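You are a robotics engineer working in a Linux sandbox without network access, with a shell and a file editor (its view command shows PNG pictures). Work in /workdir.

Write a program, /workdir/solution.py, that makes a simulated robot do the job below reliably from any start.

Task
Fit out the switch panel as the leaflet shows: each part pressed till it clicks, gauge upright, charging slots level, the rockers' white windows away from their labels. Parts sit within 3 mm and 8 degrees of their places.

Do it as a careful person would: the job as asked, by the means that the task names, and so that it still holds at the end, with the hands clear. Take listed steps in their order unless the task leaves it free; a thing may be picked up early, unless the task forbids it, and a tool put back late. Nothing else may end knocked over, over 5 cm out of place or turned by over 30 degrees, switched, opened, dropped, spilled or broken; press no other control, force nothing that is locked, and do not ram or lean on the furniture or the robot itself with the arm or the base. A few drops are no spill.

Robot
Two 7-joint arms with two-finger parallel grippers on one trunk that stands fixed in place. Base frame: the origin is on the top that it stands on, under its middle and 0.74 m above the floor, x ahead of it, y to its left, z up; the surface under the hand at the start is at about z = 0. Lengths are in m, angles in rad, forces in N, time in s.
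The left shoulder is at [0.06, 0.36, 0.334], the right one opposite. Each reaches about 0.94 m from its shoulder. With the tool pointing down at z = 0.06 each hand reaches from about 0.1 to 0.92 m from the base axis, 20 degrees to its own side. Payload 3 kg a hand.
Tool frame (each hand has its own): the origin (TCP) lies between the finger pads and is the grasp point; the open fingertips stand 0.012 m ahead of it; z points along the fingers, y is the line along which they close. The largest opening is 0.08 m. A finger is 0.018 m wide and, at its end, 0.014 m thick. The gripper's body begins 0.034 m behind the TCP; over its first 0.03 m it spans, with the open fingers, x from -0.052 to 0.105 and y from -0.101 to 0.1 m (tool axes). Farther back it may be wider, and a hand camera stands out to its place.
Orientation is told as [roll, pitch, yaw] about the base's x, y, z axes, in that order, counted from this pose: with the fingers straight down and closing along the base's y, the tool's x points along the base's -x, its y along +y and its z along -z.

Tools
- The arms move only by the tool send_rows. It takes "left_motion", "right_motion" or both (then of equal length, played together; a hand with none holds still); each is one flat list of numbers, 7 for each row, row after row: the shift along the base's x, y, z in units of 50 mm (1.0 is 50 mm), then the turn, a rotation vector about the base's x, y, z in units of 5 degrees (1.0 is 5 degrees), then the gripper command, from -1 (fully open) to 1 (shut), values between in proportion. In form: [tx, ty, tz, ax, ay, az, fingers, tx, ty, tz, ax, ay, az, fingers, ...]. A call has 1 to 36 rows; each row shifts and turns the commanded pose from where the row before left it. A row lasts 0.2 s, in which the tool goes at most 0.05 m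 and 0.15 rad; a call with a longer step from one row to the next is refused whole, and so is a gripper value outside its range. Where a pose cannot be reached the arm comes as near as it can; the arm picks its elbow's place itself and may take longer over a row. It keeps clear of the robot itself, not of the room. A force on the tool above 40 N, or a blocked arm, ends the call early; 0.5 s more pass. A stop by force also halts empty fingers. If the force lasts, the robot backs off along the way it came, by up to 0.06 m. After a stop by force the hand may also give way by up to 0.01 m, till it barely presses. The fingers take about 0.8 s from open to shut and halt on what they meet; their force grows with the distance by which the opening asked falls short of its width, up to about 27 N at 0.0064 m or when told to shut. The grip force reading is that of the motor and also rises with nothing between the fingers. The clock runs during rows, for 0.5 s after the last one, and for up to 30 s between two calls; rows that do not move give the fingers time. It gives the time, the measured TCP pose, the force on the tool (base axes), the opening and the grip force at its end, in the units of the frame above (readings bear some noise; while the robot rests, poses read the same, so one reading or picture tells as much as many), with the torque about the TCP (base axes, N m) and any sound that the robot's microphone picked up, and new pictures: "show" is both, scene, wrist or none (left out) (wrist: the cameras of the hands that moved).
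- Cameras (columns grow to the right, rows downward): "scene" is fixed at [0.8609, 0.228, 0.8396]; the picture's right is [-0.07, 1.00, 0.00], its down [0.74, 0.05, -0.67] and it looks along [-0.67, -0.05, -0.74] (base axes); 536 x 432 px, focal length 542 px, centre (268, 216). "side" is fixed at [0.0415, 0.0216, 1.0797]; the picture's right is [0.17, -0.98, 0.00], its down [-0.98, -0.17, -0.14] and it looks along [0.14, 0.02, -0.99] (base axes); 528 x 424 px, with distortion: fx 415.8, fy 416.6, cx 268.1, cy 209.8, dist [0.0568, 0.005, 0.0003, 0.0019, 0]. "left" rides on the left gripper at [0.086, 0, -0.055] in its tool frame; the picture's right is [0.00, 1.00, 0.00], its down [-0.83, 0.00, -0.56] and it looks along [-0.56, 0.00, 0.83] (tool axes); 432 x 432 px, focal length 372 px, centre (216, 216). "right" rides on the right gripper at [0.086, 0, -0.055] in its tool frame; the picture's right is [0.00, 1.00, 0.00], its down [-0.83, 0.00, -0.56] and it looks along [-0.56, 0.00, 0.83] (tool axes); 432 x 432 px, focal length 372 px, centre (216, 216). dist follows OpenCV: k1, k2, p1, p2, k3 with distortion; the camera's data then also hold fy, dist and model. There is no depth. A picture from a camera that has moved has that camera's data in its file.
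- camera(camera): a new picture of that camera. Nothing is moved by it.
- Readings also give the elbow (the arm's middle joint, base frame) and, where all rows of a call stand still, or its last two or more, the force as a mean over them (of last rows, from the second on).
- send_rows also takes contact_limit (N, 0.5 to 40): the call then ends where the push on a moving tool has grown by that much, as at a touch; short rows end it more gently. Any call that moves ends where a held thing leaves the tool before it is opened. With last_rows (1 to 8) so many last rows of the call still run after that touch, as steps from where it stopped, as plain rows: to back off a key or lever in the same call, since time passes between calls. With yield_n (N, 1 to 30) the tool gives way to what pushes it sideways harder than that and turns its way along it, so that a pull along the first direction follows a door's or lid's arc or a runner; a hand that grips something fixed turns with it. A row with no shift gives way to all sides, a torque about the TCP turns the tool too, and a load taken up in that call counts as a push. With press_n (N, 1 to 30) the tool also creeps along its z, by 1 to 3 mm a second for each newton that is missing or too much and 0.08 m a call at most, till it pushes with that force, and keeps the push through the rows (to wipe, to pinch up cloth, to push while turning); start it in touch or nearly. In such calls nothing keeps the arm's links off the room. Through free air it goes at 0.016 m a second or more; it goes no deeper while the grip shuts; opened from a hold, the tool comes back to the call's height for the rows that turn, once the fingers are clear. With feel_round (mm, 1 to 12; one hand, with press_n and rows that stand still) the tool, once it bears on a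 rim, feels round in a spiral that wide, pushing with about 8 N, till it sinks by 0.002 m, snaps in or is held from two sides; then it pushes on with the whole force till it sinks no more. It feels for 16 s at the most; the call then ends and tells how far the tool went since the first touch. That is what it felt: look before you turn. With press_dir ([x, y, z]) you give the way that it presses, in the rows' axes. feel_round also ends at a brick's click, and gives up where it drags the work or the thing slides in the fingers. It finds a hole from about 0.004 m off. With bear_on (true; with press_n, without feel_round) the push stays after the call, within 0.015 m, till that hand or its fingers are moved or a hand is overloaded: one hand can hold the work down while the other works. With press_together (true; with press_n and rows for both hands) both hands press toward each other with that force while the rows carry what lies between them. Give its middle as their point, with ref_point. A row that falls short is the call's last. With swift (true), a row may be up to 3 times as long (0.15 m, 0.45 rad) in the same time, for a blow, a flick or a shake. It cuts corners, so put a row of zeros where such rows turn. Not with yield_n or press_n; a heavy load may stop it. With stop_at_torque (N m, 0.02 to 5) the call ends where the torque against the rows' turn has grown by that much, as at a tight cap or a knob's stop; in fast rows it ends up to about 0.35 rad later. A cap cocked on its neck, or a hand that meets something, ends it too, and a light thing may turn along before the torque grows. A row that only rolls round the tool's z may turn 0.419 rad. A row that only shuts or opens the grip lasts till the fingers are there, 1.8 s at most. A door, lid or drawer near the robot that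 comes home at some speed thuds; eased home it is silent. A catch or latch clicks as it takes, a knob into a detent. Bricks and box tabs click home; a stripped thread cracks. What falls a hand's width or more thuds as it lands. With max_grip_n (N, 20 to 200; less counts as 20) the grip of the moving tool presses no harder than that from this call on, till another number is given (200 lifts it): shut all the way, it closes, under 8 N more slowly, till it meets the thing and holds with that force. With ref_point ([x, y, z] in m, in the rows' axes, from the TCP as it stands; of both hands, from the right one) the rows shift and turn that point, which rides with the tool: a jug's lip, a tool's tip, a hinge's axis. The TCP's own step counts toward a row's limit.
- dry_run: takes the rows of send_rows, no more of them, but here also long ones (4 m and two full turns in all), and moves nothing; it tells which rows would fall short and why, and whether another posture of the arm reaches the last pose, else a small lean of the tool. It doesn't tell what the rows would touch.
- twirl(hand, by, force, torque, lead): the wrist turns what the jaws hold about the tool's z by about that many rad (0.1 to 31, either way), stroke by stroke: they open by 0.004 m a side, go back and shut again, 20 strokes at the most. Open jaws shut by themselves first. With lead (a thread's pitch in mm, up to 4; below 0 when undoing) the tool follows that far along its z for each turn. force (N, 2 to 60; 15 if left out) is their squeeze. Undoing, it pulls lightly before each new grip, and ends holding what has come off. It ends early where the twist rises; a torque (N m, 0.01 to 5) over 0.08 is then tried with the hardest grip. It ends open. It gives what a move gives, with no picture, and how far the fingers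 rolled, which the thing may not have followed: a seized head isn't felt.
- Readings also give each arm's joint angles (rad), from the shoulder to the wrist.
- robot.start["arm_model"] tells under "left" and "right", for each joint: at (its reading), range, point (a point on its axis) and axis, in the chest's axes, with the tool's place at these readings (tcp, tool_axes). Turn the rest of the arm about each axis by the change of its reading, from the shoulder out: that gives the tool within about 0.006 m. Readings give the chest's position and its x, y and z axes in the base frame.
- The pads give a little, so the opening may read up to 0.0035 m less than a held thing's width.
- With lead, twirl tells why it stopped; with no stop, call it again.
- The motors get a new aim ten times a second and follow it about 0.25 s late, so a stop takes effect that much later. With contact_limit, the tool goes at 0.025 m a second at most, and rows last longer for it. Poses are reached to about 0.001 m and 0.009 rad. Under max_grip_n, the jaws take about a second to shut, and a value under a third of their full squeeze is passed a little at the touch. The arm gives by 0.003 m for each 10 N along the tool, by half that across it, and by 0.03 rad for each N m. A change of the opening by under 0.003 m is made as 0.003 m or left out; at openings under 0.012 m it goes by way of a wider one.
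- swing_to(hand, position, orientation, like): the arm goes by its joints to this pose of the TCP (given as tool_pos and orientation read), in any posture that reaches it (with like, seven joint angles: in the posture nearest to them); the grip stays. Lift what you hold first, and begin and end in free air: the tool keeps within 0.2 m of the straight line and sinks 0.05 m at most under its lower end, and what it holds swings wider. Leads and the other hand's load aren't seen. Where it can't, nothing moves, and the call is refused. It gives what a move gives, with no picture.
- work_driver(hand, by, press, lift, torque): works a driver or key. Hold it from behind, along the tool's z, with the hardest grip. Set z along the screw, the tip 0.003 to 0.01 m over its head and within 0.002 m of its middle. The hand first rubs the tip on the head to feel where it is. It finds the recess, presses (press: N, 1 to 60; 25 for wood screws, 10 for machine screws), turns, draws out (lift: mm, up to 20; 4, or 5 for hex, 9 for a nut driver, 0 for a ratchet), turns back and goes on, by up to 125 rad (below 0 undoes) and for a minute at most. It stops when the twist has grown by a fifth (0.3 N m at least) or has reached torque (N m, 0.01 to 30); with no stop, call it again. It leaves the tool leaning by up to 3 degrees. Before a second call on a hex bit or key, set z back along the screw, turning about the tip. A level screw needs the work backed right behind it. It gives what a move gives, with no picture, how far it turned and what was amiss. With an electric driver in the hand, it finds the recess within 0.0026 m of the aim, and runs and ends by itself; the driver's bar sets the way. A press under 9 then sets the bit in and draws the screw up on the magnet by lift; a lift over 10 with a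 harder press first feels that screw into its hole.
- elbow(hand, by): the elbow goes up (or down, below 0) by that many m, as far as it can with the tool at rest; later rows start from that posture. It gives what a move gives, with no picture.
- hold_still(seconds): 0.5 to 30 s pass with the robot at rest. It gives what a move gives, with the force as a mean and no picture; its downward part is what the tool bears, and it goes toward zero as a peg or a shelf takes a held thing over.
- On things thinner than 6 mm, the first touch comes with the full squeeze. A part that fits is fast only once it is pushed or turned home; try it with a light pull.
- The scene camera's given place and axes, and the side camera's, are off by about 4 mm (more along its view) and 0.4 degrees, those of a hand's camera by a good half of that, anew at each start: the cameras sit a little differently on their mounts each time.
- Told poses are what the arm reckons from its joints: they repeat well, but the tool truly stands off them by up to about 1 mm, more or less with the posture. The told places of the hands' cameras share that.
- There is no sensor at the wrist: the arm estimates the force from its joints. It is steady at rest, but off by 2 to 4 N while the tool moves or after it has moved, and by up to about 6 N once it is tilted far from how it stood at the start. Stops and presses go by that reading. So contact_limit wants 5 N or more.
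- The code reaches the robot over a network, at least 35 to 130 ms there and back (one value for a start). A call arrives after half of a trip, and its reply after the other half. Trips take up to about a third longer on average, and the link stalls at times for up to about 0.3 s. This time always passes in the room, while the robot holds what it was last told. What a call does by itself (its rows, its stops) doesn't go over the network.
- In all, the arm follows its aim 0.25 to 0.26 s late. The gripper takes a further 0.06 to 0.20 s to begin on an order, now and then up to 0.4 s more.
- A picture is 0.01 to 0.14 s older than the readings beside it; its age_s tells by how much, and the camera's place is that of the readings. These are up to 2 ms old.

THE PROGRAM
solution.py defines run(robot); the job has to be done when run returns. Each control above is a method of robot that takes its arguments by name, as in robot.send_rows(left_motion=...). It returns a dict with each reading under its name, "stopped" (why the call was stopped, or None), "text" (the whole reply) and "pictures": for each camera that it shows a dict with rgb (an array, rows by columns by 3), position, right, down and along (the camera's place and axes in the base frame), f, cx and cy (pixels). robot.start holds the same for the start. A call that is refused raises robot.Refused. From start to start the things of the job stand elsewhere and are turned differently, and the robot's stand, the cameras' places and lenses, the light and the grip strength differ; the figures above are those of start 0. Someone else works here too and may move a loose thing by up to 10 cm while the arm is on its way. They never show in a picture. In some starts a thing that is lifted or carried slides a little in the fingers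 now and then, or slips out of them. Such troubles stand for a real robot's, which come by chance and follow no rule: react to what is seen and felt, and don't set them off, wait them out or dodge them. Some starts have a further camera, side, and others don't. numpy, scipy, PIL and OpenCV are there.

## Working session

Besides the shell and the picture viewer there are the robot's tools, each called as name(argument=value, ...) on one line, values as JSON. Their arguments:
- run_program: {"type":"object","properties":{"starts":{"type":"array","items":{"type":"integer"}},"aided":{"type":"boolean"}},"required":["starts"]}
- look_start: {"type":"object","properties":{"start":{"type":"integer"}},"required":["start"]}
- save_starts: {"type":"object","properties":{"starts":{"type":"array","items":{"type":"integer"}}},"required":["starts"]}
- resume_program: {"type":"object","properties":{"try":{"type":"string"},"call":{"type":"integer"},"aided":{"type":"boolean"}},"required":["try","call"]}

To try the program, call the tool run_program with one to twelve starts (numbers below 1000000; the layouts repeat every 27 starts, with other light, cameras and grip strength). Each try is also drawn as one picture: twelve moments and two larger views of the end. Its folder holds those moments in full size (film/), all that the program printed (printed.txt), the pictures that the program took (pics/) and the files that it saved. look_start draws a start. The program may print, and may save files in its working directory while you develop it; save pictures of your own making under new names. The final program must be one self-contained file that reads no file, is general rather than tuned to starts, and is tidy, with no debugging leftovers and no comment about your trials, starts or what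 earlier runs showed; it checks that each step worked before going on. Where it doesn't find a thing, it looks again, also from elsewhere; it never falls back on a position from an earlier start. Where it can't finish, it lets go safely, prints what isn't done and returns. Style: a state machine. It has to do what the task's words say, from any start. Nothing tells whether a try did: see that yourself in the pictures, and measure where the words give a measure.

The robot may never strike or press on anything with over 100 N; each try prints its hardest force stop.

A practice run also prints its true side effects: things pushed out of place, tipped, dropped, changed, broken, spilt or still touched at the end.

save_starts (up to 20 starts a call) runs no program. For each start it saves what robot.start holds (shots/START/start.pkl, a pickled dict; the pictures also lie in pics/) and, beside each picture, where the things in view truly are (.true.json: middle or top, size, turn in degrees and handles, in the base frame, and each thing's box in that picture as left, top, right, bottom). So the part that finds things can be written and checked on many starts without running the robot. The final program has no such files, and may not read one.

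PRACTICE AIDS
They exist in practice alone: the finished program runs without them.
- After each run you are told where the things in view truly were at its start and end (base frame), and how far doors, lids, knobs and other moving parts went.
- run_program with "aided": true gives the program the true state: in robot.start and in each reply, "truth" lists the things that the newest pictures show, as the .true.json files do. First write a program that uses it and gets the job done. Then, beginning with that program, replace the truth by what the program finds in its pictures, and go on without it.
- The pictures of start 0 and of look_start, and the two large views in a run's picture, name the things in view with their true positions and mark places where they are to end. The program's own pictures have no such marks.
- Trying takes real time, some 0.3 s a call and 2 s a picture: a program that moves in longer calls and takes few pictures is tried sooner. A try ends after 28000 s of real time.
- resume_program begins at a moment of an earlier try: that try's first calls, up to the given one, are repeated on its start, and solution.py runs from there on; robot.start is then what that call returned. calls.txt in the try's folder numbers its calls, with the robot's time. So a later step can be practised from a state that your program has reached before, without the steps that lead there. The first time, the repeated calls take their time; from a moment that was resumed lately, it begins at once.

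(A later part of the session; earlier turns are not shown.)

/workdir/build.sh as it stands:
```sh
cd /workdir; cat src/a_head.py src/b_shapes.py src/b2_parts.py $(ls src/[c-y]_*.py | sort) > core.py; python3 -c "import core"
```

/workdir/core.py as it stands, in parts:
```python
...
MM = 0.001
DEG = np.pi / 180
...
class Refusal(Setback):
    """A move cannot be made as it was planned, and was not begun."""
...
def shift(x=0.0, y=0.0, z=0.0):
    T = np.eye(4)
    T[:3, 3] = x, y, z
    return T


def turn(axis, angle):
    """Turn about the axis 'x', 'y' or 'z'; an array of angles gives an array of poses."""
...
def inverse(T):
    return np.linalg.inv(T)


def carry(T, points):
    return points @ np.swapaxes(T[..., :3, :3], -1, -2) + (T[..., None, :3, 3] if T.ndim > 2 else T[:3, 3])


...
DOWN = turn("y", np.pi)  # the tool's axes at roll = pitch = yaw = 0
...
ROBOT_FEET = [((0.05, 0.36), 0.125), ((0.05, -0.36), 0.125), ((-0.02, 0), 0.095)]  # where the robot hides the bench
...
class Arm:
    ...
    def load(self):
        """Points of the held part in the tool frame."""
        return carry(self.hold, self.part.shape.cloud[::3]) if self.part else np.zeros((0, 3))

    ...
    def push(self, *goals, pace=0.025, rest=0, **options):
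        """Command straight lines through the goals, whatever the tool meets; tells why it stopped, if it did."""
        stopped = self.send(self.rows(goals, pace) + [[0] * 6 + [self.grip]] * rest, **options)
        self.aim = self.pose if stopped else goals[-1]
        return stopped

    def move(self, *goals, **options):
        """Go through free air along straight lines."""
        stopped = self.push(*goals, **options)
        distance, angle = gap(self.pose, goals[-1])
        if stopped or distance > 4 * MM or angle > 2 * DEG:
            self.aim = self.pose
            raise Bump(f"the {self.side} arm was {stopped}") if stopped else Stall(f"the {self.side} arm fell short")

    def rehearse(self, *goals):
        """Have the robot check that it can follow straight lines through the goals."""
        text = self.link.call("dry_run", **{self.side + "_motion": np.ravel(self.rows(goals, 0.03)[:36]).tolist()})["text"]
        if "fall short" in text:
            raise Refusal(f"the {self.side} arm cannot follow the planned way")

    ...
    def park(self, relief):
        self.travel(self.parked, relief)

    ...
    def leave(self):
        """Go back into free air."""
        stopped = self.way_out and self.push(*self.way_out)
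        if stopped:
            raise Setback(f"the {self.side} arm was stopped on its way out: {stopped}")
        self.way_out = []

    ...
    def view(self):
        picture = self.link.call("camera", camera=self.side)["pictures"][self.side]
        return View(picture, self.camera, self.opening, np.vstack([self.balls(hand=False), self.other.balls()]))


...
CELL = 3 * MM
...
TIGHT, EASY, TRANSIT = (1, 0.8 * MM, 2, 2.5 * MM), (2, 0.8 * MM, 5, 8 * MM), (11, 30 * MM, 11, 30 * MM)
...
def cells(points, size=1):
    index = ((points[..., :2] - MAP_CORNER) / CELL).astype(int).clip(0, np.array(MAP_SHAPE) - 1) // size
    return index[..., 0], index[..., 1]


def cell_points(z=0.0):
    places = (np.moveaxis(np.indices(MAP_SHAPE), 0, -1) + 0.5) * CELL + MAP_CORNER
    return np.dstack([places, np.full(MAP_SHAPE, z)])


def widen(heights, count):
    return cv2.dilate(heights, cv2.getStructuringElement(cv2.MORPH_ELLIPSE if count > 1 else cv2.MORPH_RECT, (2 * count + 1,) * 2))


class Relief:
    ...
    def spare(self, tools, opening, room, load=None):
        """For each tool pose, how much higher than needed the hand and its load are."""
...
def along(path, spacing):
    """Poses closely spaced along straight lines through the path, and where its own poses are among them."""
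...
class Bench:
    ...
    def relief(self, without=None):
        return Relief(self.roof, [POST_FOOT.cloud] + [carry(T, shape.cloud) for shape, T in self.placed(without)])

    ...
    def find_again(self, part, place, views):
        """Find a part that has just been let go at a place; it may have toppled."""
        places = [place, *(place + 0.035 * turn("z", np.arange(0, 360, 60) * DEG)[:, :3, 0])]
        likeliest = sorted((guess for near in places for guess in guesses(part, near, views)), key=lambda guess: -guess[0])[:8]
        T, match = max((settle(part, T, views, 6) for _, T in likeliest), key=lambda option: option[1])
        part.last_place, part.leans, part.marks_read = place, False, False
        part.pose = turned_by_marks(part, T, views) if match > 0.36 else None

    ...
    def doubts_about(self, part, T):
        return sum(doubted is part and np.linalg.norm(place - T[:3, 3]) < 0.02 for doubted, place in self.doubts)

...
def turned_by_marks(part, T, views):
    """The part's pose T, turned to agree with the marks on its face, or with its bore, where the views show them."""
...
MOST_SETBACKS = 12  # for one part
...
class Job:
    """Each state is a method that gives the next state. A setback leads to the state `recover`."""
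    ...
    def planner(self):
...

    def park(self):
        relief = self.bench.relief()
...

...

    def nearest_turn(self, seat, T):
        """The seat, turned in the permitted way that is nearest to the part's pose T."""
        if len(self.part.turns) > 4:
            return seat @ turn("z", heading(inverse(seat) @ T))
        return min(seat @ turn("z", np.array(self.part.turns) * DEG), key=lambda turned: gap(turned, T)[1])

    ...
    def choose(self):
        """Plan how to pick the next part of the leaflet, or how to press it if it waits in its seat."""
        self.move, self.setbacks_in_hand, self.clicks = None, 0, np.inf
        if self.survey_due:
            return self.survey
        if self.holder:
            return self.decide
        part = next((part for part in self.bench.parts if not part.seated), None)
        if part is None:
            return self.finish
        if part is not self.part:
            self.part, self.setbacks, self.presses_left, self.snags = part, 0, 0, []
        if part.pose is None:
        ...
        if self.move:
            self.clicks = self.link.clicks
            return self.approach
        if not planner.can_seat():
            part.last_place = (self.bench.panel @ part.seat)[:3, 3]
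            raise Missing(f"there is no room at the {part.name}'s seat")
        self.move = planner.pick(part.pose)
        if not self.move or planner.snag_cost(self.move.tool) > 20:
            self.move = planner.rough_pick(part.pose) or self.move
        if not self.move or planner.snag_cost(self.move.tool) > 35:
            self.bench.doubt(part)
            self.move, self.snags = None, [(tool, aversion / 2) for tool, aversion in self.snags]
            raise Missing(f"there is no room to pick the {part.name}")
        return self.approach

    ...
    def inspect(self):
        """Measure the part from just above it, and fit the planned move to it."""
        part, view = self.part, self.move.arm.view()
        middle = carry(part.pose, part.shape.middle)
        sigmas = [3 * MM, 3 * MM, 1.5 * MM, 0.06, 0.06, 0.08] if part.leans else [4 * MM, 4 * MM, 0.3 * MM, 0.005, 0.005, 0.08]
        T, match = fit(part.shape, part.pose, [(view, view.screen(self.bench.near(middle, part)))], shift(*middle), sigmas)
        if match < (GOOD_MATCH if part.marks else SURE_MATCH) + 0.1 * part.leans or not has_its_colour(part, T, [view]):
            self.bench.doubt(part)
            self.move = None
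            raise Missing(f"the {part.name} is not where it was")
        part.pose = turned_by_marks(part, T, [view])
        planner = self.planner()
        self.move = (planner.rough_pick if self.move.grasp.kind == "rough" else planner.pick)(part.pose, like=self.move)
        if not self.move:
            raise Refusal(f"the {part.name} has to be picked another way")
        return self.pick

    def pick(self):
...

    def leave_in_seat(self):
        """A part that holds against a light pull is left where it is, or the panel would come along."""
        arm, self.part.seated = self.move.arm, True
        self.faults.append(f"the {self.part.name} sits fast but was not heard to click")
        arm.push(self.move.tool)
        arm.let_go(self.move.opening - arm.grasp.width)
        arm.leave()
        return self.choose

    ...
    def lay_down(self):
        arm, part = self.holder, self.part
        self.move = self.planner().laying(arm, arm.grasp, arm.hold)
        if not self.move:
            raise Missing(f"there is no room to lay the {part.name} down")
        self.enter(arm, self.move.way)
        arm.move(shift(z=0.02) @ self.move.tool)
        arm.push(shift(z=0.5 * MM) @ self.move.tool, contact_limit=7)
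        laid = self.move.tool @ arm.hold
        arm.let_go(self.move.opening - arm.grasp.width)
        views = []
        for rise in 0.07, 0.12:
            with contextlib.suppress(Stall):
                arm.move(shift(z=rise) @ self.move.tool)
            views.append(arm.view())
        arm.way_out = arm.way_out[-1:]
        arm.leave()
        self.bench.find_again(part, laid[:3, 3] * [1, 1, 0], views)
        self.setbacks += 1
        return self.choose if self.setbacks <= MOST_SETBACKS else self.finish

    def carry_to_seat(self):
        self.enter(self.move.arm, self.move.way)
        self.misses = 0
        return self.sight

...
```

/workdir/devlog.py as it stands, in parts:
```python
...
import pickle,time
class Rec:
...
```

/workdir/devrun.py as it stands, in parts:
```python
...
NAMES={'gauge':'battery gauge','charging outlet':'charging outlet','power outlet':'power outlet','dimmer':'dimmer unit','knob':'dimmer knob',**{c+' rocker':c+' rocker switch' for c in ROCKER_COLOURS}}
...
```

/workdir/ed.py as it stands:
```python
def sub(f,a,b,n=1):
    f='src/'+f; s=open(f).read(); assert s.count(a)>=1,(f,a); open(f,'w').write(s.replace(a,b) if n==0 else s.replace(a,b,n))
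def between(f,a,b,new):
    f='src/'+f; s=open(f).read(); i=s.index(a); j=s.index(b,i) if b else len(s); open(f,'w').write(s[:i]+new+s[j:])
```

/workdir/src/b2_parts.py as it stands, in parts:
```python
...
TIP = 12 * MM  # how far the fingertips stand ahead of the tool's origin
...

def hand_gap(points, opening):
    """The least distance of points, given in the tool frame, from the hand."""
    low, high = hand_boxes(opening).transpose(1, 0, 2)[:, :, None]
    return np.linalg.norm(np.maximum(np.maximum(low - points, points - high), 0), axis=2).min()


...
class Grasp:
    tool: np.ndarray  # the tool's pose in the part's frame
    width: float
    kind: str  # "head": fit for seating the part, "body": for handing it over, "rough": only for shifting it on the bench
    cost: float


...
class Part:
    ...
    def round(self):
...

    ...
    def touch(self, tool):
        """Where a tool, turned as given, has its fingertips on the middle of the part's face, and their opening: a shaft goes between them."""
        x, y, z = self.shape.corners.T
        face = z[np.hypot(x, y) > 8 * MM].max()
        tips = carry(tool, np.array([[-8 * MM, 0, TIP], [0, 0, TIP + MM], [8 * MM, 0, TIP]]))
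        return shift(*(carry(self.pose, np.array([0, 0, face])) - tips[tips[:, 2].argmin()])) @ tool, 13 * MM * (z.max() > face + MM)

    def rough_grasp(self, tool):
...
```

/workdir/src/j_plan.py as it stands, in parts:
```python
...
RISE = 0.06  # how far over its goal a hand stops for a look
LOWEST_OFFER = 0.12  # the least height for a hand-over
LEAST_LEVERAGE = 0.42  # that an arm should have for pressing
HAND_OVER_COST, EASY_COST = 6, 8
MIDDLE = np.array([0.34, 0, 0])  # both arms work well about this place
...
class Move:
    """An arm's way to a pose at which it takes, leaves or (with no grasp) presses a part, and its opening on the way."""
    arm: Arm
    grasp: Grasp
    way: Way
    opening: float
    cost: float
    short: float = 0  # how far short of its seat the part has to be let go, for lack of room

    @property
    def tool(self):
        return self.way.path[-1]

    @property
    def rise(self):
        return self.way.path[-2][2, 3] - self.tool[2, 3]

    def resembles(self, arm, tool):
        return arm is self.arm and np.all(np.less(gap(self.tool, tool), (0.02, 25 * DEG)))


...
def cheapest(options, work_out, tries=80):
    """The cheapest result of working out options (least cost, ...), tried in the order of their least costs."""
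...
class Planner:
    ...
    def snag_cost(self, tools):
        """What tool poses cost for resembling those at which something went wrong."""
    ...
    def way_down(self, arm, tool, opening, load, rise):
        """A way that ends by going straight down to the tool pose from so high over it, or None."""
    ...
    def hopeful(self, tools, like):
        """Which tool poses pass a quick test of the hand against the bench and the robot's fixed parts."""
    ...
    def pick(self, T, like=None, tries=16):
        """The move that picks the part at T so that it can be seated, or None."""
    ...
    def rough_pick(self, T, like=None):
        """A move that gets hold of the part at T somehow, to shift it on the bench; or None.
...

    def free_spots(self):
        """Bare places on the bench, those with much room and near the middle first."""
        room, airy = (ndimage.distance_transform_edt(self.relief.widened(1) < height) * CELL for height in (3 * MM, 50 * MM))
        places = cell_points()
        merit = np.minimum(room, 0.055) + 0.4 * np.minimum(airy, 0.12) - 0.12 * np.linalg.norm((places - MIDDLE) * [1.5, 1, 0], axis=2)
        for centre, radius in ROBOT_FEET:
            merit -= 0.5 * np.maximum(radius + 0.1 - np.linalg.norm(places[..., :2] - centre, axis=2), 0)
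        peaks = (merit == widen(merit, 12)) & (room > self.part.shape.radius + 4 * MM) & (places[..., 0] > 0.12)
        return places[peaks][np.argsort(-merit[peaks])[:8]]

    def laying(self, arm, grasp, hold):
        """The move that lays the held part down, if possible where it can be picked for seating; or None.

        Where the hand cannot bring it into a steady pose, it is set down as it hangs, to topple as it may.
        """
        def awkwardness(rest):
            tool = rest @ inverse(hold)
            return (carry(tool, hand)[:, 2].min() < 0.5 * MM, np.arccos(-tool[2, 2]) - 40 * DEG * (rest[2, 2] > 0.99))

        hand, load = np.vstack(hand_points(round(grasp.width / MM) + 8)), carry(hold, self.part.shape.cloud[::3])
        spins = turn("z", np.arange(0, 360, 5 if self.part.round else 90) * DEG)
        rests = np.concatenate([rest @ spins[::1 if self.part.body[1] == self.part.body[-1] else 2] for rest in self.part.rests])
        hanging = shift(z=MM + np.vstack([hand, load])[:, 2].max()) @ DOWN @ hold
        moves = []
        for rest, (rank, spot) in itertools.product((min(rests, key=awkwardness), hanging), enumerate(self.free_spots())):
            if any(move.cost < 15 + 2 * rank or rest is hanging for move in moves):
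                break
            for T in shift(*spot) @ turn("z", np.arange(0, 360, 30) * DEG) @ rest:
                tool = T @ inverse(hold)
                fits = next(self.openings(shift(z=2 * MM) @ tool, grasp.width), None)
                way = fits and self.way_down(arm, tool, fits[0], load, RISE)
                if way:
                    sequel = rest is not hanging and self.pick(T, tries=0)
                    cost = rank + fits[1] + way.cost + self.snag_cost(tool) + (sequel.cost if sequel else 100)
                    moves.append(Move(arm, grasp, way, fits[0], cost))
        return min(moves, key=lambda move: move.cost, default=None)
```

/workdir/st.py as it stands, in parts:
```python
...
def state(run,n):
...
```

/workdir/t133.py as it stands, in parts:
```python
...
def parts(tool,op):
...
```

View /workdir/v/a.png

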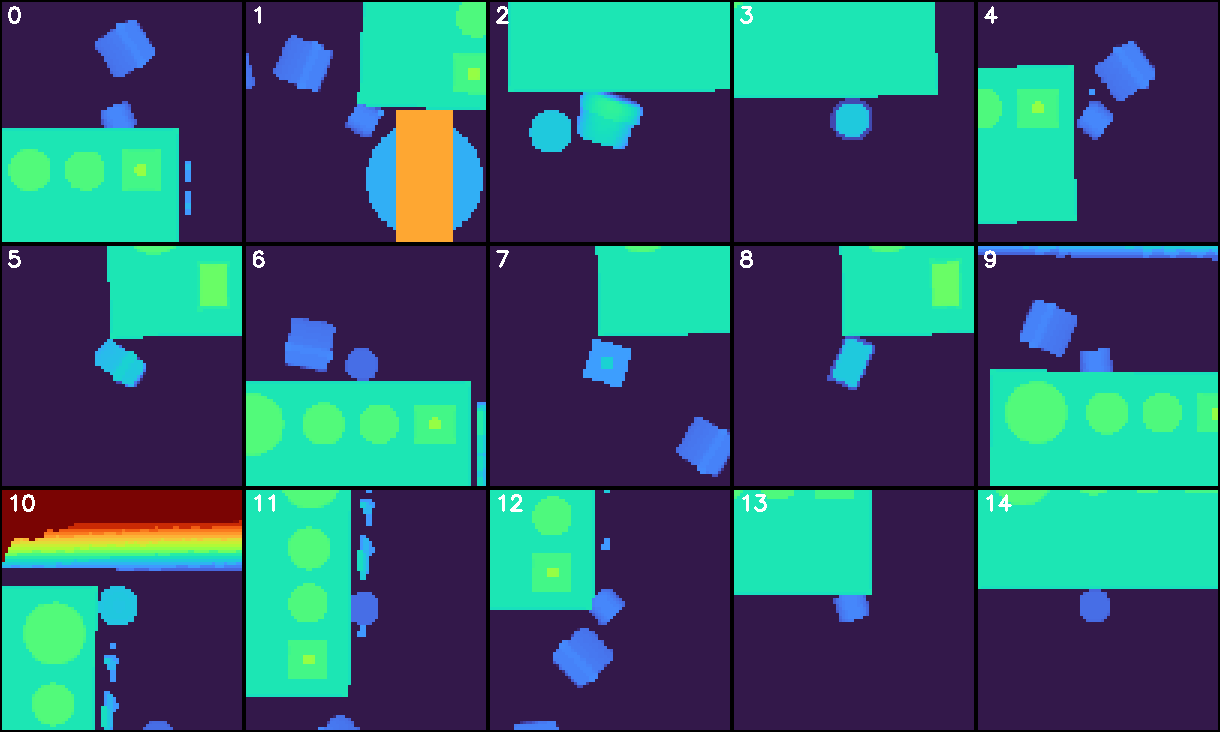

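```bash
cd /workdir && export OPENBLAS_NUM_THREADS=1 && cat > e1.py <<'E'
from ed import *
sub('b2_parts.py','''kind: str  # "head": fit for seating the part, "body": for handing it over, "rough": only for shifting it on the bench''',
 '''kind: str  # "head": fit for seating the part, "body": for handing it over, "rough": for shifting it, "top": for dragging it''')
sub('b2_parts.py','''        tips = carry(tool, np.array([[-8 * MM, 0, TIP], [0, 0, TIP + MM], [8 * MM, 0, TIP]]))
        return shift(*(carry(self.pose, np.array([0, 0, face])) - tips[tips[:, 2].argmin()])) @ tool, 13 * MM * (z.max() > face + MM)
''','''        return tips_at(carry(self.pose, np.array([0, 0, face])), tool), 13 * MM * (z.max() > face + MM)
''')
sub('b_shapes.py','''def hand_gap(points, opening):''','''def tips_at(point, tool):
    """The tool pose, shifted so that the lowest part of the fingertips is at the point."""
    tips = carry(tool, np.array([[-8 * MM, 0, TIP], [0, 0, TIP + MM], [8 * MM, 0, TIP]]))
    return shift(*(point - tips[tips[:, 2].argmin()])) @ tool


def hand_gap(points, opening):''')
sub('j_plan.py','''LEAST_LEVERAGE = 0.42''','''STROKE = 0.035  # how far a part is dragged at a time
LEAST_LEVERAGE = 0.42''')
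sub('j_plan.py','''"""An arm's way to a pose at which it takes, leaves or (with no grasp) presses a part, and its opening on the way."""''',
 '''"""An arm's way to a pose at which it takes, leaves, drags or (with no grasp) presses a part, and its opening on the way."""''')
sub('j_plan.py','''for lack of room

''','''for lack of room
    stroke: np.ndarray = None  # the shift by which the part is to be dragged

''')
between('j_plan.py','    def free_spots(self):','    def laying(','''    def dragging(self, T, like=None):
        """The move that drags the part at T towards a better place, under the shut fingertips; or None."""
        def work_out(cost, arm, tool, stroke):
            clear = self.relief.spare(along([tool, shift(*stroke) @ tool], 0.01)[0], 0, TIGHT).min() > 0
            way = clear and self.way_down(arm, tool, 0, None, RISE)
            return way and Move(arm, Grasp(inverse(T) @ tool, 0, "top", cost), way, 0, cost + way.cost, stroke=stroke)

        cloud, (_, merit) = carry(T, self.part.shape.cloud), self.rate_places()
        top, middle = cloud[cloud[:, 2] > cloud[:, 2].max() - MM].mean(0), carry(T, self.part.shape.middle)
        strokes = STROKE * turn("z", np.arange(0, 360, 20) * DEG)[:, :3, 0]
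        swept = cloud[::3] + np.linspace(0.3, 1, 4)[:, None, None, None] * strokes[:, None]
        costs = 200 * ((self.relief.heights[cells(swept)] > swept[..., 2] + 2 * MM).mean((0, 2)) - merit[cells(middle + strokes)])
        options = []
        for index, ahead in itertools.product(np.argsort(costs)[:3], (0, 0.1, 0.2)):
            angles = np.array(list(itertools.product(range(0, 360, 15), range(-40, 41, 10)))) * DEG
            tools = np.array([tips_at(top + ahead * strokes[index], turn("z", yaw) @ turn("y", pitch) @ DOWN) for yaw, pitch in angles])
            tool_costs = costs[index] - costs.min() + 15 * ahead + abs(angles[:, 1]) / (8 * DEG) + self.snag_cost(tools)
            options += [(tool_costs[k], arm, tools[k], strokes[index]) for k in self.hopeful(tools, like) for arm in self.arms if not like or arm is like.arm]
        return cheapest(options, work_out, 200)

    def rate_places(self):
        """For each of the map's cells, the bare room round it and its merit as a place for a part: much room, near the middle."""
        room, airy = (ndimage.distance_transform_edt(self.relief.widened(1) < height) * CELL for height in (3 * MM, 50 * MM))
        places = cell_points()
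        merit = np.minimum(room, 0.055) + 0.4 * np.minimum(airy, 0.12) - 0.12 * np.linalg.norm((places - MIDDLE) * [1.5, 1, 0], axis=2)
        for centre, radius in ROBOT_FEET:
            merit -= 0.5 * np.maximum(radius + 0.1 - np.linalg.norm(places[..., :2] - centre, axis=2), 0)
        return room, merit

    def free_spots(self):
        """Bare places on the bench, the best first."""
        places, (room, merit) = cell_points(), self.rate_places()
        peaks = (merit == widen(merit, 12)) & (room > self.part.shape.radius + 4 * MM) & (places[..., 0] > 0.12)
        return places[peaks][np.argsort(-merit[peaks])[:8]]

''')
E
python e1.py && sh build.sh && cat > t136.py <<'E'
from st import *
jobs=pickle.load(open('v/wallbad.pkl','rb'))
for i,job in enumerate(jobs):
    p=job.part; out=[]
    for k in range(3):
        t0=time.time(); pl=job.planner(); m=pl.dragging(p.pose)
        if not m: out.append(f'none {time.time()-t0:.0f}s'); break
        out.append(f"{m.arm.side} c{m.cost:.0f} {np.round(Rotation.from_matrix((m.tool@DOWN)[:3,:3]).as_euler('ZYX')/DEG)[:2]} {(m.stroke[:2]/MM).round()} {time.time()-t0:.0f}s")
        p.pose=shift(*0.6*m.stroke)@p.pose
        m=pl.pick(p.pose) or pl.rough_pick(p.pose)
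        if m: out.append('PICK '+m.grasp.kind); break
    print(i,p.name,' | '.join(out),flush=True)
E
time python t136.py
```

```text
Traceback (most recent call last):
  File "/workdir/e1.py", line 8, in <module>
    sub('b_shapes.py','''def hand_gap(points, opening):''','''def tips_at(point, tool):
    ~~~^^^^^^^^^^^^^^^^^^^^^^^^^^^^^^^^^^^^^^^^^^^^^^^^^^^^^^^^^^^^^^^^^^^^^^^^^^^^^^^^
  File "/workdir/ed.py", line 2, in sub
    f='src/'+f; s=open(f).read(); assert s.count(a)>=1,(f,a); open(f,'w').write(s.replace(a,b) if n==0 else s.replace(a,b,n))
                                         ^^^^^^^^^^^^^
AssertionError: ('src/b_shapes.py', 'def hand_gap(points, opening):')
python3.13: can't open file '/workdir/t136.py': [Errno 2] No such file or directory

real	0m0.013s
user	0m0.009s
sys	0m0.004s
```

```bash
cd /workdir && export OPENBLAS_NUM_THREADS=1 && grep -n "def hand_gap" src/* && F=$(basename $(grep -l "def hand_gap" src/*)) && cp src_bak_052/* src/ && sed -i "s/sub('b_shapes.py','''def hand_gap/sub('$F','''def hand_gap/" e1.py && python e1.py && sh build.sh && cat > t136.py <<'E'
from st import *
jobs=pickle.load(open('v/wallbad.pkl','rb'))
for i,job in enumerate(jobs):
    p=job.part; out=[]
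    for k in range(3):
        t0=time.time(); pl=job.planner(); m=pl.dragging(p.pose)
        if not m: out.append(f'none {time.time()-t0:.0f}s'); break
        out.append(f"{m.arm.side} c{m.cost:.0f} {np.round(Rotation.from_matrix((m.tool@DOWN)[:3,:3]).as_euler('ZYX')/DEG)[:2]} {(m.stroke[:2]/MM).round()} {time.time()-t0:.0f}s")
        p.pose=shift(*0.6*m.stroke)@p.pose
        m=pl.pick(p.pose) or pl.rough_pick(p.pose)
        if m: out.append('PICK '+m.grasp.kind); break
    print(i,p.name,' | '.join(out),flush=True)
E
time python t136.py
```

```text
src/b2_parts.py:44:def hand_gap(points, opening):
0 knob left c3 [ 0. -0.] [18. 30.] 0s | PICK rough
1 knob none 0s
2 gauge left c8 [-120.  -20.] [-27. -22.] 1s | none 0s
3 charging outlet none 0s
4 knob right c3 [-75.  -0.] [-27. -22.] 0s | PICK body
5 yellow rocker none 0s
6 knob left c0 [ 0. -0.] [ 27. -22.] 0s | PICK head
7 dimmer none 0s
8 yellow rocker none 0s
9 knob left c2 [ 0. -0.] [ 27. -22.] 0s | PICK rough
10 power outlet left c0 [ 0. -0.] [ -6. -34.] 0s | PICK head
11 knob left c6 [ 90. -20.] [  6. -34.] 1s | PICK body
12 knob right c1 [60. 10.] [  6. -34.] 0s | PICK body
13 knob none 0s
14 knob none 0s
real	0m29.802s
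user	0m29.574s
sys	0m0.216s
```

```bash
cd /workdir && export OPENBLAS_NUM_THREADS=1 && cat > t137.py <<'E'
from st import *
import collections
jobs=pickle.load(open('v/wallbad.pkl','rb'))
for i in (1,2,3,5,7,8,13,14):
    job=jobs[i]; p=job.part; pl=job.planner(); cloud=carry(p.pose,p.shape.cloud); top=cloud[cloud[:,2]>cloud[:,2].max()-MM].mean(0)
    rng=np.random.default_rng(0); A=rng.uniform([-180,-60,-45],[180,60,45],(6000,3))
    tools=np.array([tips_at(top,turn('z',a*DEG)@turn('y',b*DEG)@turn('x',c*DEG)@DOWN) for a,b,c in A]); tools[:,2,3]+=0.012*abs(np.sin(A[:,2]*DEG))
    h=np.array(pl.hopeful(tools,None),int); c=h[pl.relief.spare(tools[h],0,TIGHT)>0] if len(h) else h
    ok=[(k,a.side) for k in c[:150] for a in job.arms if pl.way_down(a,tools[k],0,None,RISE)]
    print(i,p.name,top,[a.chain.shoulder[:2] for a in job.arms][int(top[1]<0)],len(h),len(c),len(ok),[(A[k].round().tolist(),s) for k,s in ok[:4]],flush=True)
E
time python t137.py
```

```text
1 knob [0.061 0.061 0.026] [0.06 0.36] 201 7 7 [([12.0, 22.0, -31.0], 'left'), ([12.0, 22.0, -31.0], 'right'), ([-169.0, -14.0, 33.0], 'right'), ([-175.0, -9.0, 35.0], 'right')]
2 gauge [ 0.182 -0.293  0.056] [ 0.06 -0.36] 425 209 91 [([76.0, 41.0, 16.0], 'left'), ([76.0, 41.0, 16.0], 'right'), ([-10.0, 47.0, -4.0], 'left'), ([-10.0, 47.0, -4.0], 'right')]
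3 charging outlet [ 0.177 -0.372  0.041] [ 0.06 -0.36] 1 0 0 []
5 yellow rocker [0.168 0.29  0.044] [0.06 0.36] 52 4 0 []
7 dimmer [0.171 0.295 0.044] [0.06 0.36] 78 14 3 [([124.0, -9.0, 43.0], 'right'), ([123.0, -13.0, 28.0], 'right'), ([119.0, -12.0, 33.0], 'right')]
8 yellow rocker [0.172 0.295 0.041] [0.06 0.36] 52 5 0 []
13 knob [ 0.188 -0.438  0.026] [ 0.06 -0.36] 403 14 3 [([8.0, 8.0, 37.0], 'right'), ([-9.0, 23.0, 33.0], 'right'), ([0.0, 18.0, 35.0], 'right')]
14 knob [ 0.182 -0.31   0.02 ] [ 0.06 -0.36] 0 0 0 []
real	0m6.878s
user	0m6.723s
sys	0m0.136s
```

```bash
cd /workdir && export OPENBLAS_NUM_THREADS=1 && cp src_bak_052/b2_parts.py src/ && cat > e2.py <<'E'
from ed import *
sub('b2_parts.py','''kind: str  # "head": fit for seating the part, "body": for handing it over, "rough": only for shifting it on the bench''',
 '''kind: str  # "head": fit for seating the part, "body": for handing it over, "rough": for shifting it, "top": for dragging it''')
between('j_plan.py','    def dragging(self','    def rate_places(','''    def dragging(self, T, like=None):
        """The move that drags the part at T towards a better place, under the shut fingertips; or None. Tool poses are drawn at random."""
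        def work_out(cost, arm, index):
            tool, stroke = tools[index], strokes[ways[index]]
            clear = self.relief.spare(along([tool, shift(*stroke) @ tool], 0.01)[0], 0, TIGHT).min() > 0
            way = clear and self.way_down(arm, tool, 0, None, RISE)
            return way and Move(arm, Grasp(inverse(T) @ tool, 0, "top", cost), way, 0, cost + way.cost, stroke=stroke)

        cloud, (_, merit) = carry(T, self.part.shape.cloud), self.rate_places()
        top, middle = cloud[cloud[:, 2] > cloud[:, 2].max() - MM].mean(0), carry(T, self.part.shape.middle)
        strokes = STROKE * turn("z", np.arange(0, 360, 20) * DEG)[:, :3, 0]
        swept = cloud[::3] + np.linspace(0.3, 1, 4)[:, None, None, None] * strokes[:, None]
        drawbacks = 200 * ((self.relief.heights[cells(swept)] > swept[..., 2] + 2 * MM).mean((0, 2)) - merit[cells(middle + strokes)])
        random, count = self.arms[0].random, 6000
        ways, yaw, ahead = random.choice(np.argsort(drawbacks)[:4], count), random.uniform(-np.pi, np.pi, count), random.uniform(0, 0.2, count)
        pitch, roll = random.triangular([-1, -0.75], 0, [1, 0.75], (count, 2)).T
        tools = turn("z", yaw) @ turn("y", pitch) @ turn("x", roll) @ DOWN
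        lowest_tips = np.column_stack([-8 * MM * np.clip(tools[:, 2, :2] / 0.15, -1, 1), np.full(count, TIP)])
        tools[:, :3, 3] = top + ahead[:, None] * strokes[ways] - np.einsum("nij,nj->ni", tools[:, :3, :3], lowest_tips)
        costs = drawbacks[ways] - drawbacks.min() + 10 * ahead + abs(pitch) / (8 * DEG) + abs(roll) / (5 * DEG) + self.snag_cost(tools)
        arms = [like.arm] if like else self.arms
        return cheapest([(costs[index], arm, index) for index in self.hopeful(tools, like) for arm in arms], work_out)

''')
E
python e2.py && sh build.sh && sed -i "s/as_euler('ZYX')\/DEG)\[:2\]/as_euler('ZYX')\/DEG)/; s/        p.pose=shift(\*0.6/        out[-1]+=' like:'+str(bool(pl.dragging(shift(.001,.001)@p.pose,m)))\n        p.pose=shift(*0.6/" t136.py && time python t136.py
```

```text
0 knob left c3 [ 1.  2. -2.] [27. 22.] 0s like:False | PICK rough
1 knob none 0s
2 gauge left c7 [-129.  -24.   -5.] [-27. -22.] 0s like:True | none 0s
3 charging outlet none 0s
4 knob right c4 [90. -6.  1.] [-27. -22.] 0s like:True | PICK body
5 yellow rocker none 0s
6 knob left c1 [177.  -2.  -1.] [ 33. -12.] 0s like:True | PICK head
7 dimmer none 0s
8 yellow rocker none 0s
9 knob left c2 [ 5. -3. -1.] [ 27. -22.] 0s like:True | PICK rough
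10 power outlet left c1 [ 1. -2.  0.] [-18. -30.] 0s like:True | PICK head
11 knob left c6 [92. -2. -8.] [ -6. -34.] 1s like:False | PICK body
12 knob right c1 [64.  2. -1.] [  6. -34.] 0s like:True | PICK body
13 knob none 0s
14 knob none 0s
real	0m30.928s
user	0m30.676s
sys	0m0.248s
```

```bash
cd /workdir && export OPENBLAS_NUM_THREADS=1 && cat > e3.py <<'E'
from ed import *
between('j_plan.py','    def dragging(self','    def rate_places(','''    def dragging(self, T):
        """The move that drags the part at T towards a better place, under the shut fingertips; or None."""
        def work_out(cost, arm, tool, stroke):
            clear = self.relief.spare(along([tool, shift(*stroke) @ tool], 0.01)[0], 0, TIGHT).min() > 0
            way = clear and self.way_down(arm, tool, 0, None, RISE)
            return way and Move(arm, Grasp(inverse(T) @ tool, 0, "top", cost), way, 0, cost + way.cost, stroke=stroke)

        cloud, (_, merit) = carry(T, self.part.shape.cloud), self.rate_places()
        top, middle = cloud[cloud[:, 2] > cloud[:, 2].max() - MM].mean(0), carry(T, self.part.shape.middle)
        strokes = STROKE * turn("z", np.arange(0, 360, 20) * DEG)[:, :3, 0]
        swept = cloud[::3] + np.linspace(0.3, 1, 4)[:, None, None, None] * strokes[:, None]
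        drawbacks = 200 * ((self.relief.heights[cells(swept)] > swept[..., 2] + 2 * MM).mean((0, 2)) - merit[cells(middle + strokes)])
        angles = np.array(list(itertools.product(range(0, 360, 15), range(-40, 41, 10)))) * DEG
        on_top = np.array([tips_at(top, turn("z", yaw) @ turn("y", pitch) @ DOWN) for yaw, pitch in angles])
        options = []
        for way, ahead in itertools.product(np.argsort(drawbacks)[:3], (0, 0.1, 0.2)):
            tools = shift(*ahead * strokes[way]) @ on_top
            costs = drawbacks[way] - drawbacks.min() + 15 * ahead + abs(angles[:, 1]) / (8 * DEG) + self.snag_cost(tools)
            options += [(costs[index], arm, tools[index], strokes[way]) for index in self.hopeful(tools, None) for arm in self.arms]
        return cheapest(options, work_out, 200)

''')
sub('b2_parts.py','''        tips = carry(tool, np.array([[-8 * MM, 0, TIP], [0, 0, TIP + MM], [8 * MM, 0, TIP]]))
        return shift(*(carry(self.pose, np.array([0, 0, face])) - tips[tips[:, 2].argmin()])) @ tool, 13 * MM * (z.max() > face + MM)
''','''        return tips_at(carry(self.pose, np.array([0, 0, face])), tool), 13 * MM * (z.max() > face + MM)
''')
sub('b2_parts.py','''def hand_gap(points, opening):''','''def tips_at(point, tool):
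    """The tool pose, shifted so that the lowest part of the fingertips is at the point."""
    tips = carry(tool, np.array([[-8 * MM, 0, TIP], [0, 0, TIP + MM], [8 * MM, 0, TIP]]))
    return shift(*(point - tips[tips[:, 2].argmin()])) @ tool


def hand_gap(points, opening):''')
sub('k_job.py','''            self.move = planner.rough_pick(part.pose) or self.move
''','''            self.move = planner.rough_pick(part.pose) or self.move
        if (not self.move or planner.snag_cost(self.move.tool) > 35) and self.bench.doubts_about(part, part.pose):
            self.move = planner.dragging(part.pose)
''')
sub('k_job.py','''"""Plan how to pick the next part of the leaflet, or how to press it if it waits in its seat."""''',
'''"""Plan how to pick the next part of the leaflet, or how to press it if it waits in its seat.

        A part that is found twice at a place with no room to pick it is dragged into the open.
        """''')
sub('k_job.py','''        part.pose = turned_by_marks(part, T, [view])
        planner = self.planner()
''','''        part.pose = turned_by_marks(part, T, [view])
        if self.move.grasp.kind == "top":
            if np.linalg.norm(carry(T, part.shape.middle) - middle) > 4 * MM:
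                raise Refusal(f"the {part.name} has to be dragged another way")
            return self.drag
        planner = self.planner()
''')
sub('k_job.py','''    def leave_in_seat(self):''','''    def drag(self):
        """Set the fingertips lightly on the part and draw it along."""
        arm, stroke = self.move.arm, shift(*self.move.stroke)
        gate, hover, tool = self.move.way.path
        arm.rehearse(hover, tool, stroke @ tool, stroke @ hover, hover, gate)
        arm.way_out = [hover, gate]
        arm.move(shift(z=0.012) @ tool)
        arm.push(shift(z=-4 * MM) @ tool, pace=MM, contact_limit=6)
        arm.push(stroke @ arm.aim, pace=3 * MM, contact_limit=20)
        arm.push(shift(z=0.02) @ arm.aim)
        return self.look_back(carry(stroke @ self.part.pose, self.part.shape.middle))

    def leave_in_seat(self):''')
between('k_job.py','''        views = []
        for rise in 0.07, 0.12:''','''    def carry_to_seat(''','''        return self.look_back(laid[:3, 3])

''')
sub('k_job.py','''    def nearest_turn(self''','''    def look_back(self, place):
        """Rise from the part, which has been left near a place on the bench, and find how it rests; gives the next state."""
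        arm, views = self.move.arm, []
        for rise in 0.07, 0.12:
            with contextlib.suppress(Stall):
                arm.move(shift(z=rise) @ self.move.tool)
            views.append(arm.view())
        arm.way_out = arm.way_out[-1:]
        arm.leave()
        self.bench.find_again(self.part, place * [1, 1, 0], views)
        self.setbacks += 1
        return self.choose if self.setbacks <= MOST_SETBACKS else self.finish

    def nearest_turn(self''')
E
python e3.py && sh build.sh && diff sol_052.py core.py | grep -c "^[<>]"; sed -n '/def lay_down/,/def carry_to_seat/p' core.py; python - <<'E'
import re
s=open('t136.py').read(); s=re.sub(r"        out\[-1\]\+=.*\n","",s); open('t136.py','w').write(s)
E
python t136.py; ls runs/051_start303/st | sed -n 1,12p | tr '\n' ' '
```

```text
92
    def lay_down(self):
        arm, part = self.holder, self.part
        self.move = self.planner().laying(arm, arm.grasp, arm.hold)
        if not self.move:
            raise Missing(f"there is no room to lay the {part.name} down")
        self.enter(arm, self.move.way)
        arm.move(shift(z=0.02) @ self.move.tool)
        arm.push(shift(z=0.5 * MM) @ self.move.tool, contact_limit=7)
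        laid = self.move.tool @ arm.hold
        arm.let_go(self.move.opening - arm.grasp.width)
        return self.look_back(laid[:3, 3])

    def carry_to_seat(self):
0 knob left c3 [ 0. -0.  0.] [18. 30.] 0s | PICK rough
1 knob none 0s
2 gauge left c8 [-120.  -20.    0.] [-27. -22.] 1s | none 0s
3 charging outlet none 0s
4 knob right c3 [-75.  -0.   0.] [-27. -22.] 0s | PICK body
5 yellow rocker none 0s
6 knob left c0 [ 0. -0.  0.] [ 27. -22.] 0s | PICK head
7 dimmer none 0s
8 yellow rocker none 0s
9 knob left c2 [ 0. -0.  0.] [ 27. -22.] 0s | PICK rough
10 power outlet left c0 [ 0. -0.  0.] [ -6. -34.] 0s | PICK head
11 knob left c6 [ 90. -20.   0.] [  6. -34.] 1s | PICK body
12 knob right c1 [60. 10.  0.] [  6. -34.] 0s | PICK body
13 knob none 0s
14 knob none 0s
0000_raise_hands.pkl 0002_survey.pkl 0066_choose.pkl 0066_recover.pkl 0066_survey.pkl 0128_approach.pkl 0128_choose.pkl 0137_inspect.pkl 0138_pick.pkl 0144_carry_to_seat.pkl 0144_decide.pkl 0162_sight.pkl 
```

```bash
cd /workdir && export OPENBLAS_NUM_THREADS=1 && cat > devdrag.py <<'E'
"""development only: drag every part once or twice"""
import os
os.environ['OPENBLAS_NUM_THREADS']='1'
import core,pickle,traceback
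from core import *
from devlog import Rec
from devrun import NAMES
def truth(job,part):
    t=next((t for t in job.link.readings.get('truth') or [] if t['name']==NAMES[part.name]),None)
    return t and (np.array(t['centre']),t['tilt'],t['yaw'])
def until(job,state,stops):
    while state and state.__name__ not in stops:
        try: state=state()
        except Setback as e: job.trouble,state=e,job.recover
    return state
def drag_once(job,part):
    job.part,job.snags,job.setbacks=part,[],0
    job.move=m=job.planner().dragging(part.pose)
    if not m: return print(part.name,'no plan')
    s=until(job,job.approach,('drag','choose','survey'))
    if s.__name__!='drag': return print(part.name,'->',s.__name__)
    a=truth(job,part); until(job,s,('choose','survey')); b=truth(job,part)
    print(part.name,'stroke',(m.stroke[:2]/MM).round(),'pitch',round(np.arccos(-m.tool[2,2])/DEG),'moved',a and b and ((b[0]-a[0])/MM).round(),'tilt/yaw',a and a[1:],b and b[1:],'found',part.pose is not None and b and (np.linalg.norm(carry(part.pose,part.shape.middle)-b[0])/MM).round(1))
def run(robot):
    job=Job(Rec(robot)); until(job,job.raise_hands,('choose',))
    for i in (4,0,1,2,3,5,6):
        if job.bench.parts[i].pose is not None: drag_once(job,job.bench.parts[i])
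    job.park()
E
cat > solution.py <<'E'
import sys
sys.path.insert(0,'/workdir')
import devdrag
def run(robot):
    devdrag.run(robot)
E
awk '{printf "%s", substr($4,1,2)=="se"?"r":substr($4,1,1); if(NR%100==0) print " " NR " " $2}' runs/052_start400/calls.txt | head -8
```

```text
rrsssssscscscscscsssscsscscsscscsscssscscscscscsssscsscscsscscsscsrsssssdrcdrrrrrsrrrrsdrcdrrcrrrcrr 100 181.5
rrrrcrrsssdrcdrrrrrssdrcdrrcrrrcrrrrrrcrrsssssdrcdrrrrrrrssdrcrssscscscscscsssscsscscsscscsscsssscsc 200 339.3
sscsssssscscscscscsssscsssscscsscscsscscscscscscssrssdrcdrrrrrssssdrrssdrccrrccrrrrrsssdrcdrrcrrrcrr 300 517.6
rrrrcrrsdrcdrrrrrssssdrrrrrcrcrrsssssssdrcdrrrrrssdrrsssssdrccrrccrrrrrsssssssdrcdrrcrrrcrrrrrrcrrss 400 677.0
sssdrcdrrrrrssssscscscscscsssscsscscsscsscsscssscscscsssscsscssssscscscscscsssscsscscsscscscsscscscs 500 837.0
srssssdrcdrrrrrssssssssscscscscscsssscsscscsscscsscsssscscsscscsssssscscscscscsssscsscscsscscsscssss 600 1020.2
csscscscsssscscscscscsssscsscscsscscscsssscscscscscscsssssscscscscscsssscsscscsscscscsscsscsssssscsc 700 1198.1
scscscsssscsscscsscsssscscsssscscscscscscsscsssssscscscscscsssscsscscsscscsscsscssssscscscscscsssscs 800 1358.5
```

run_program(starts=[49], aided=true)

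```text
start 49: the program ran to its end; ended at 332 s after 225 calls; force stops 0; side effects: none; picture: runs/053_start49/film.png
truly, at the start (base frame, m): switch panel middle [0.27, -0.115, 0.026], turned -90.0 degrees; battery gauge middle [0.295, -0.355, 0.02], turned -146.0 degrees; charging outlet middle [0.119, -0.155, 0.021], turned -145.0 degrees; power outlet middle [0.496, -0.444, 0.015], turned 39.0 degrees; dimmer unit middle [0.39, -0.109, 0.016], turned 156.0 degrees; dimmer knob middle [0.461, -0.355, 0.01], turned 122.0 degrees; yellow rocker switch middle [0.362, 0.067, 0.012], turned 9.0 degrees; blue rocker switch middle [0.236, 0.116, 0.012], turned 79.0 degrees; green rocker switch middle [0.128, 0.217, 0.012], turned -68.0 degrees; red rocker switch middle [0.425, -0.195, 0.012], turned 118.0 degrees; leaflet middle [0.593, -0.122, 0.133], turned -90.0 degrees; rack upright middle [0.267, -0.478, 0.058], turned -90.0 degrees; red hose tail middle [0.381, 0.34, 0.031], turned -90.0 degrees; rack back board middle [0.39, -0.595, 0.049], turned -90.0 degrees
truly, at the end (base frame, m): switch panel middle [0.27, -0.115, 0.026], turned -90.0 degrees; battery gauge middle [0.295, -0.356, 0.02], turned -147.0 degrees; charging outlet middle [0.118, -0.155, 0.021], turned -146.0 degrees; power outlet middle [0.493, -0.441, 0.015], turned 102.0 degrees; dimmer unit middle [0.397, -0.098, 0.016], turned 156.0 degrees; dimmer knob middle [0.455, -0.355, 0.01], turned 122.0 degrees; yellow rocker switch middle [0.362, 0.067, 0.012], turned 9.0 degrees; blue rocker switch middle [0.236, 0.116, 0.012], turned 79.0 degrees; green rocker switch middle [0.129, 0.213, 0.012], turned -68.0 degrees; red rocker switch middle [0.425,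 -0.195, 0.012], turned 118.0 degrees
knob stroke [-35.   0.] pitch 0 moved [-6.  0.  0.] tilt/yaw (0, 122.0) (0, 122.0) found 1.4
gauge stroke [35.  0.] pitch 0 moved [ 0. -1.  0.] tilt/yaw (0, -146.0) (0, -147.0) found 1.3
charging outlet stroke [-33.  12.] pitch 0 moved [-1.  0.  0.] tilt/yaw (0, -145.0) (0, -146.0) found 1.1
power outlet stroke [-27.  22.] pitch 0 moved [-3.  3.  0.] tilt/yaw (82, 39.0) (83, 102.0) found 1.4
dimmer stroke [33. 12.] pitch 0 moved [ 7. 11.  0.] tilt/yaw (76, 156.0) (76, 156.0) found 1.4
red rocker stroke [  6. -34.] pitch 0 moved [0. 0. 0.] tilt/yaw (84, 118.0) (84, 118.0) found 1.8
green rocker stroke [  6. -34.] pitch 20 moved [ 1. -4.  0.] tilt/yaw (84, -68.0) (84, -68.0) found 1.0
```

```bash
cd /workdir && export OPENBLAS_NUM_THREADS=1 && cat > t138.py <<'E'
from st import *
L=devlog.load('runs/'+sys.argv[1])
for i,(n,k,o) in enumerate(L):
    if n=='send_rows' and k.get('contact_limit')==6:
        s='left' if 'left_motion' in k else 'right'
        for n,k,o in L[i-1:i+int(sys.argv[2])]:
            print(i,s,len(k[s+'_motion'])//7,np.round(1e3*np.array(o[s+'_tool_pos']),1),np.round(o[s+'_contact_force'],1),o[s+'_width'],(o['stopped'] or '')[:50])
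        print()
E
python t138.py 053_start49 3
```

```text
75 right 2 [ 462.1 -353.9   45.1] [-1.3 -1.1 -0.2] 0.0 
75 right 16 [ 462.  -354.2   32.3] [-1.4  0.7  0.9] 0.0 stopped in row 16 (right hand): the force on the t
75 right 12 [ 426.8 -354.    32.4] [-0.8 -1.  -0.6] 0.0 
75 right 1 [ 426.8 -354.6   52. ] [-0.4  0.1 -0.4] 0.0 

96 left 2 [ 295.5 -355.    64.7] [0.2 0.1 1.8] 0.0 
96 left 16 [ 296.1 -354.9   51.3] [ 0.4 -0.9  2.4] 0.0 stopped in row 16 (left hand): the force on the to
96 left 12 [ 329.7 -354.5   51.3] [-0.7 -0.8  1.6] 0.0 
96 left 1 [ 329.4 -354.2   70.8] [-0.2 -1.2  1.2] 0.0 

132 left 2 [ 118.6 -155.    65.9] [-1.2 -0.1  2.4] 0.0 
132 left 16 [ 118.5 -155.    53.4] [-0.2  0.6  4.7] 0.0 stopped in row 16 (left hand): the force on the to
132 left 12 [  85.8 -143.6   54.7] [ 0.1 -0.3  5. ] 0.0 
132 left 1 [  86.2 -142.8   72.9] [ 0.3 -0.8  0.7] 0.0 

153 right 2 [ 484.1 -453.3   58.1] [0.1 0.8 1. ] 0.0 
153 right 16 [ 484.3 -453.4   46.2] [-0.8  0.4  0.5] 0.0 stopped in row 16 (right hand): the force on the t
153 right 12 [ 457.7 -430.3   45.9] [-0.8 -0.5 -2. ] 0.0 
153 right 1 [ 457.8 -429.9   66.4] [-0.8  1.2 -0.5] 0.0 

173 left 2 [ 393.6 -108.8   60.5] [-0.6 -0.6  1.2] 0.0 
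173 left 16 [ 394.2 -108.3   47.5] [-0.9 -0.1  1.4] 0.0 stopped in row 16 (left hand): the force on the to
173 left 12 [426.4 -96.3  47.3] [-1.3 -0.8  1. ] 0.0 
173 left 1 [426.1 -96.   67. ] [-0.4 -0.4  0.7] 0.0 

188 left 2 [ 428.8 -200.9   51.4] [ 0.3 -0.4  2.2] 0.0 
188 left 16 [ 429.  -201.    38.8] [ 0.  -0.7  3.1] 0.0 stopped in row 16 (left hand): the force on the to
188 left 12 [ 434.2 -235.3   38.3] [0.  0.2 1.3] 0.0 
188 left 1 [ 434.4 -234.6   58.6] [ 0.3 -1.   1.1] 0.0 

212 right 2 [127.8 226.7  51.4] [1.2 1.  0.7] 0.0 
212 right 16 [127.5 227.2  40.8] [ 1.1 -0.2 -0.9] 0.0 stopped in row 16 (right hand): the force on the t
212 right 12 [133.9 192.1  41. ] [-0.3  1.4 -1.6] 0.0 
212 right 1 [134.1 191.5  60.2] [ 0.4  1.7 -3.3] 0.0 
```

```bash
cd /workdir && export OPENBLAS_NUM_THREADS=1 && cat > e4.py <<'E'
from ed import *
sub('k_job.py','''        arm.push(stroke @ arm.aim, pace=3 * MM, contact_limit=20)
''','''        bearing = shift(z=-3 * MM) @ arm.aim
        arm.push(bearing, stroke @ bearing, pace=2 * MM, contact_limit=28)
''')
E
python e4.py && sh build.sh
```

```text
(no output)
```

run_program(starts=[49], aided=true)

```text
start 49: the program ran to its end; ended at 313 s after 201 calls; force stops 0; side effects: none; picture: runs/054_start49/film.png
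truly, at the start (base frame, m): switch panel middle [0.27, -0.115, 0.026], turned -90.0 degrees; battery gauge middle [0.295, -0.355, 0.02], turned -146.0 degrees; charging outlet middle [0.119, -0.155, 0.021], turned -145.0 degrees; power outlet middle [0.496, -0.444, 0.015], turned 39.0 degrees; dimmer unit middle [0.39, -0.109, 0.016], turned 156.0 degrees; dimmer knob middle [0.461, -0.355, 0.01], turned 122.0 degrees; yellow rocker switch middle [0.362, 0.067, 0.012], turned 9.0 degrees; blue rocker switch middle [0.236, 0.116, 0.012], turned 79.0 degrees; green rocker switch middle [0.128, 0.217, 0.012], turned -68.0 degrees; red rocker switch middle [0.425, -0.195, 0.012], turned 118.0 degrees; leaflet middle [0.593, -0.122, 0.133], turned -90.0 degrees; rack upright middle [0.267, -0.478, 0.058], turned -90.0 degrees; red hose tail middle [0.381, 0.34, 0.031], turned -90.0 degrees; rack back board middle [0.39, -0.595, 0.049], turned -90.0 degrees
truly, at the end (base frame, m): switch panel middle [0.27, -0.115, 0.026], turned -90.0 degrees; battery gauge middle [0.327, -0.356, 0.02], turned -146.0 degrees; charging outlet middle [0.119, -0.155, 0.021], turned -145.0 degrees; power outlet middle [0.487, -0.433, 0.015], turned 122.0 degrees; dimmer unit middle [0.41, -0.092, 0.016], turned 155.0 degrees; dimmer knob middle [0.426, -0.354, 0.01], turned 122.0 degrees; yellow rocker switch middle [0.362, 0.067, 0.012], turned 9.0 degrees; blue rocker switch middle [0.236, 0.116, 0.012], turned 79.0 degrees; green rocker switch middle [0.134, 0.185, 0.012], turned -68.0 degrees; red rocker switch middle [0.425, -0.219, 0.012], turned 118.0 degrees
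knob stroke [-35.   0.] pitch 0 moved [-35.   1.   0.] tilt/yaw (0, 122.0) (0, 122.0) found 0.9
gauge stroke [35.  0.] pitch 0 moved [32. -1.  0.] tilt/yaw (0, -146.0) (0, -146.0) found 1.9
Setback: the right arm was stopped in row 3 (left hand): the arm was blocked (arm near the other arm); the commanded pose is now the measured one.
charging outlet -> choose
power outlet stroke [-27.  22.] pitch 0 moved [-9. 11.  0.] tilt/yaw (82, 39.0) (82, 122.0) found 1.9
dimmer stroke [33. 12.] pitch 0 moved [20. 17.  0.] tilt/yaw (76, 156.0) (76, 155.0) found 1.7
red rocker stroke [  6. -34.] pitch 0 moved [  0. -24.   0.] tilt/yaw (84, 118.0) (84, 118.0) found 1.3
green rocker stroke [  6. -34.] pitch 20 moved [  6. -32.   0.] tilt/yaw (84, -68.0) (84, -68.0) found 0.3
```

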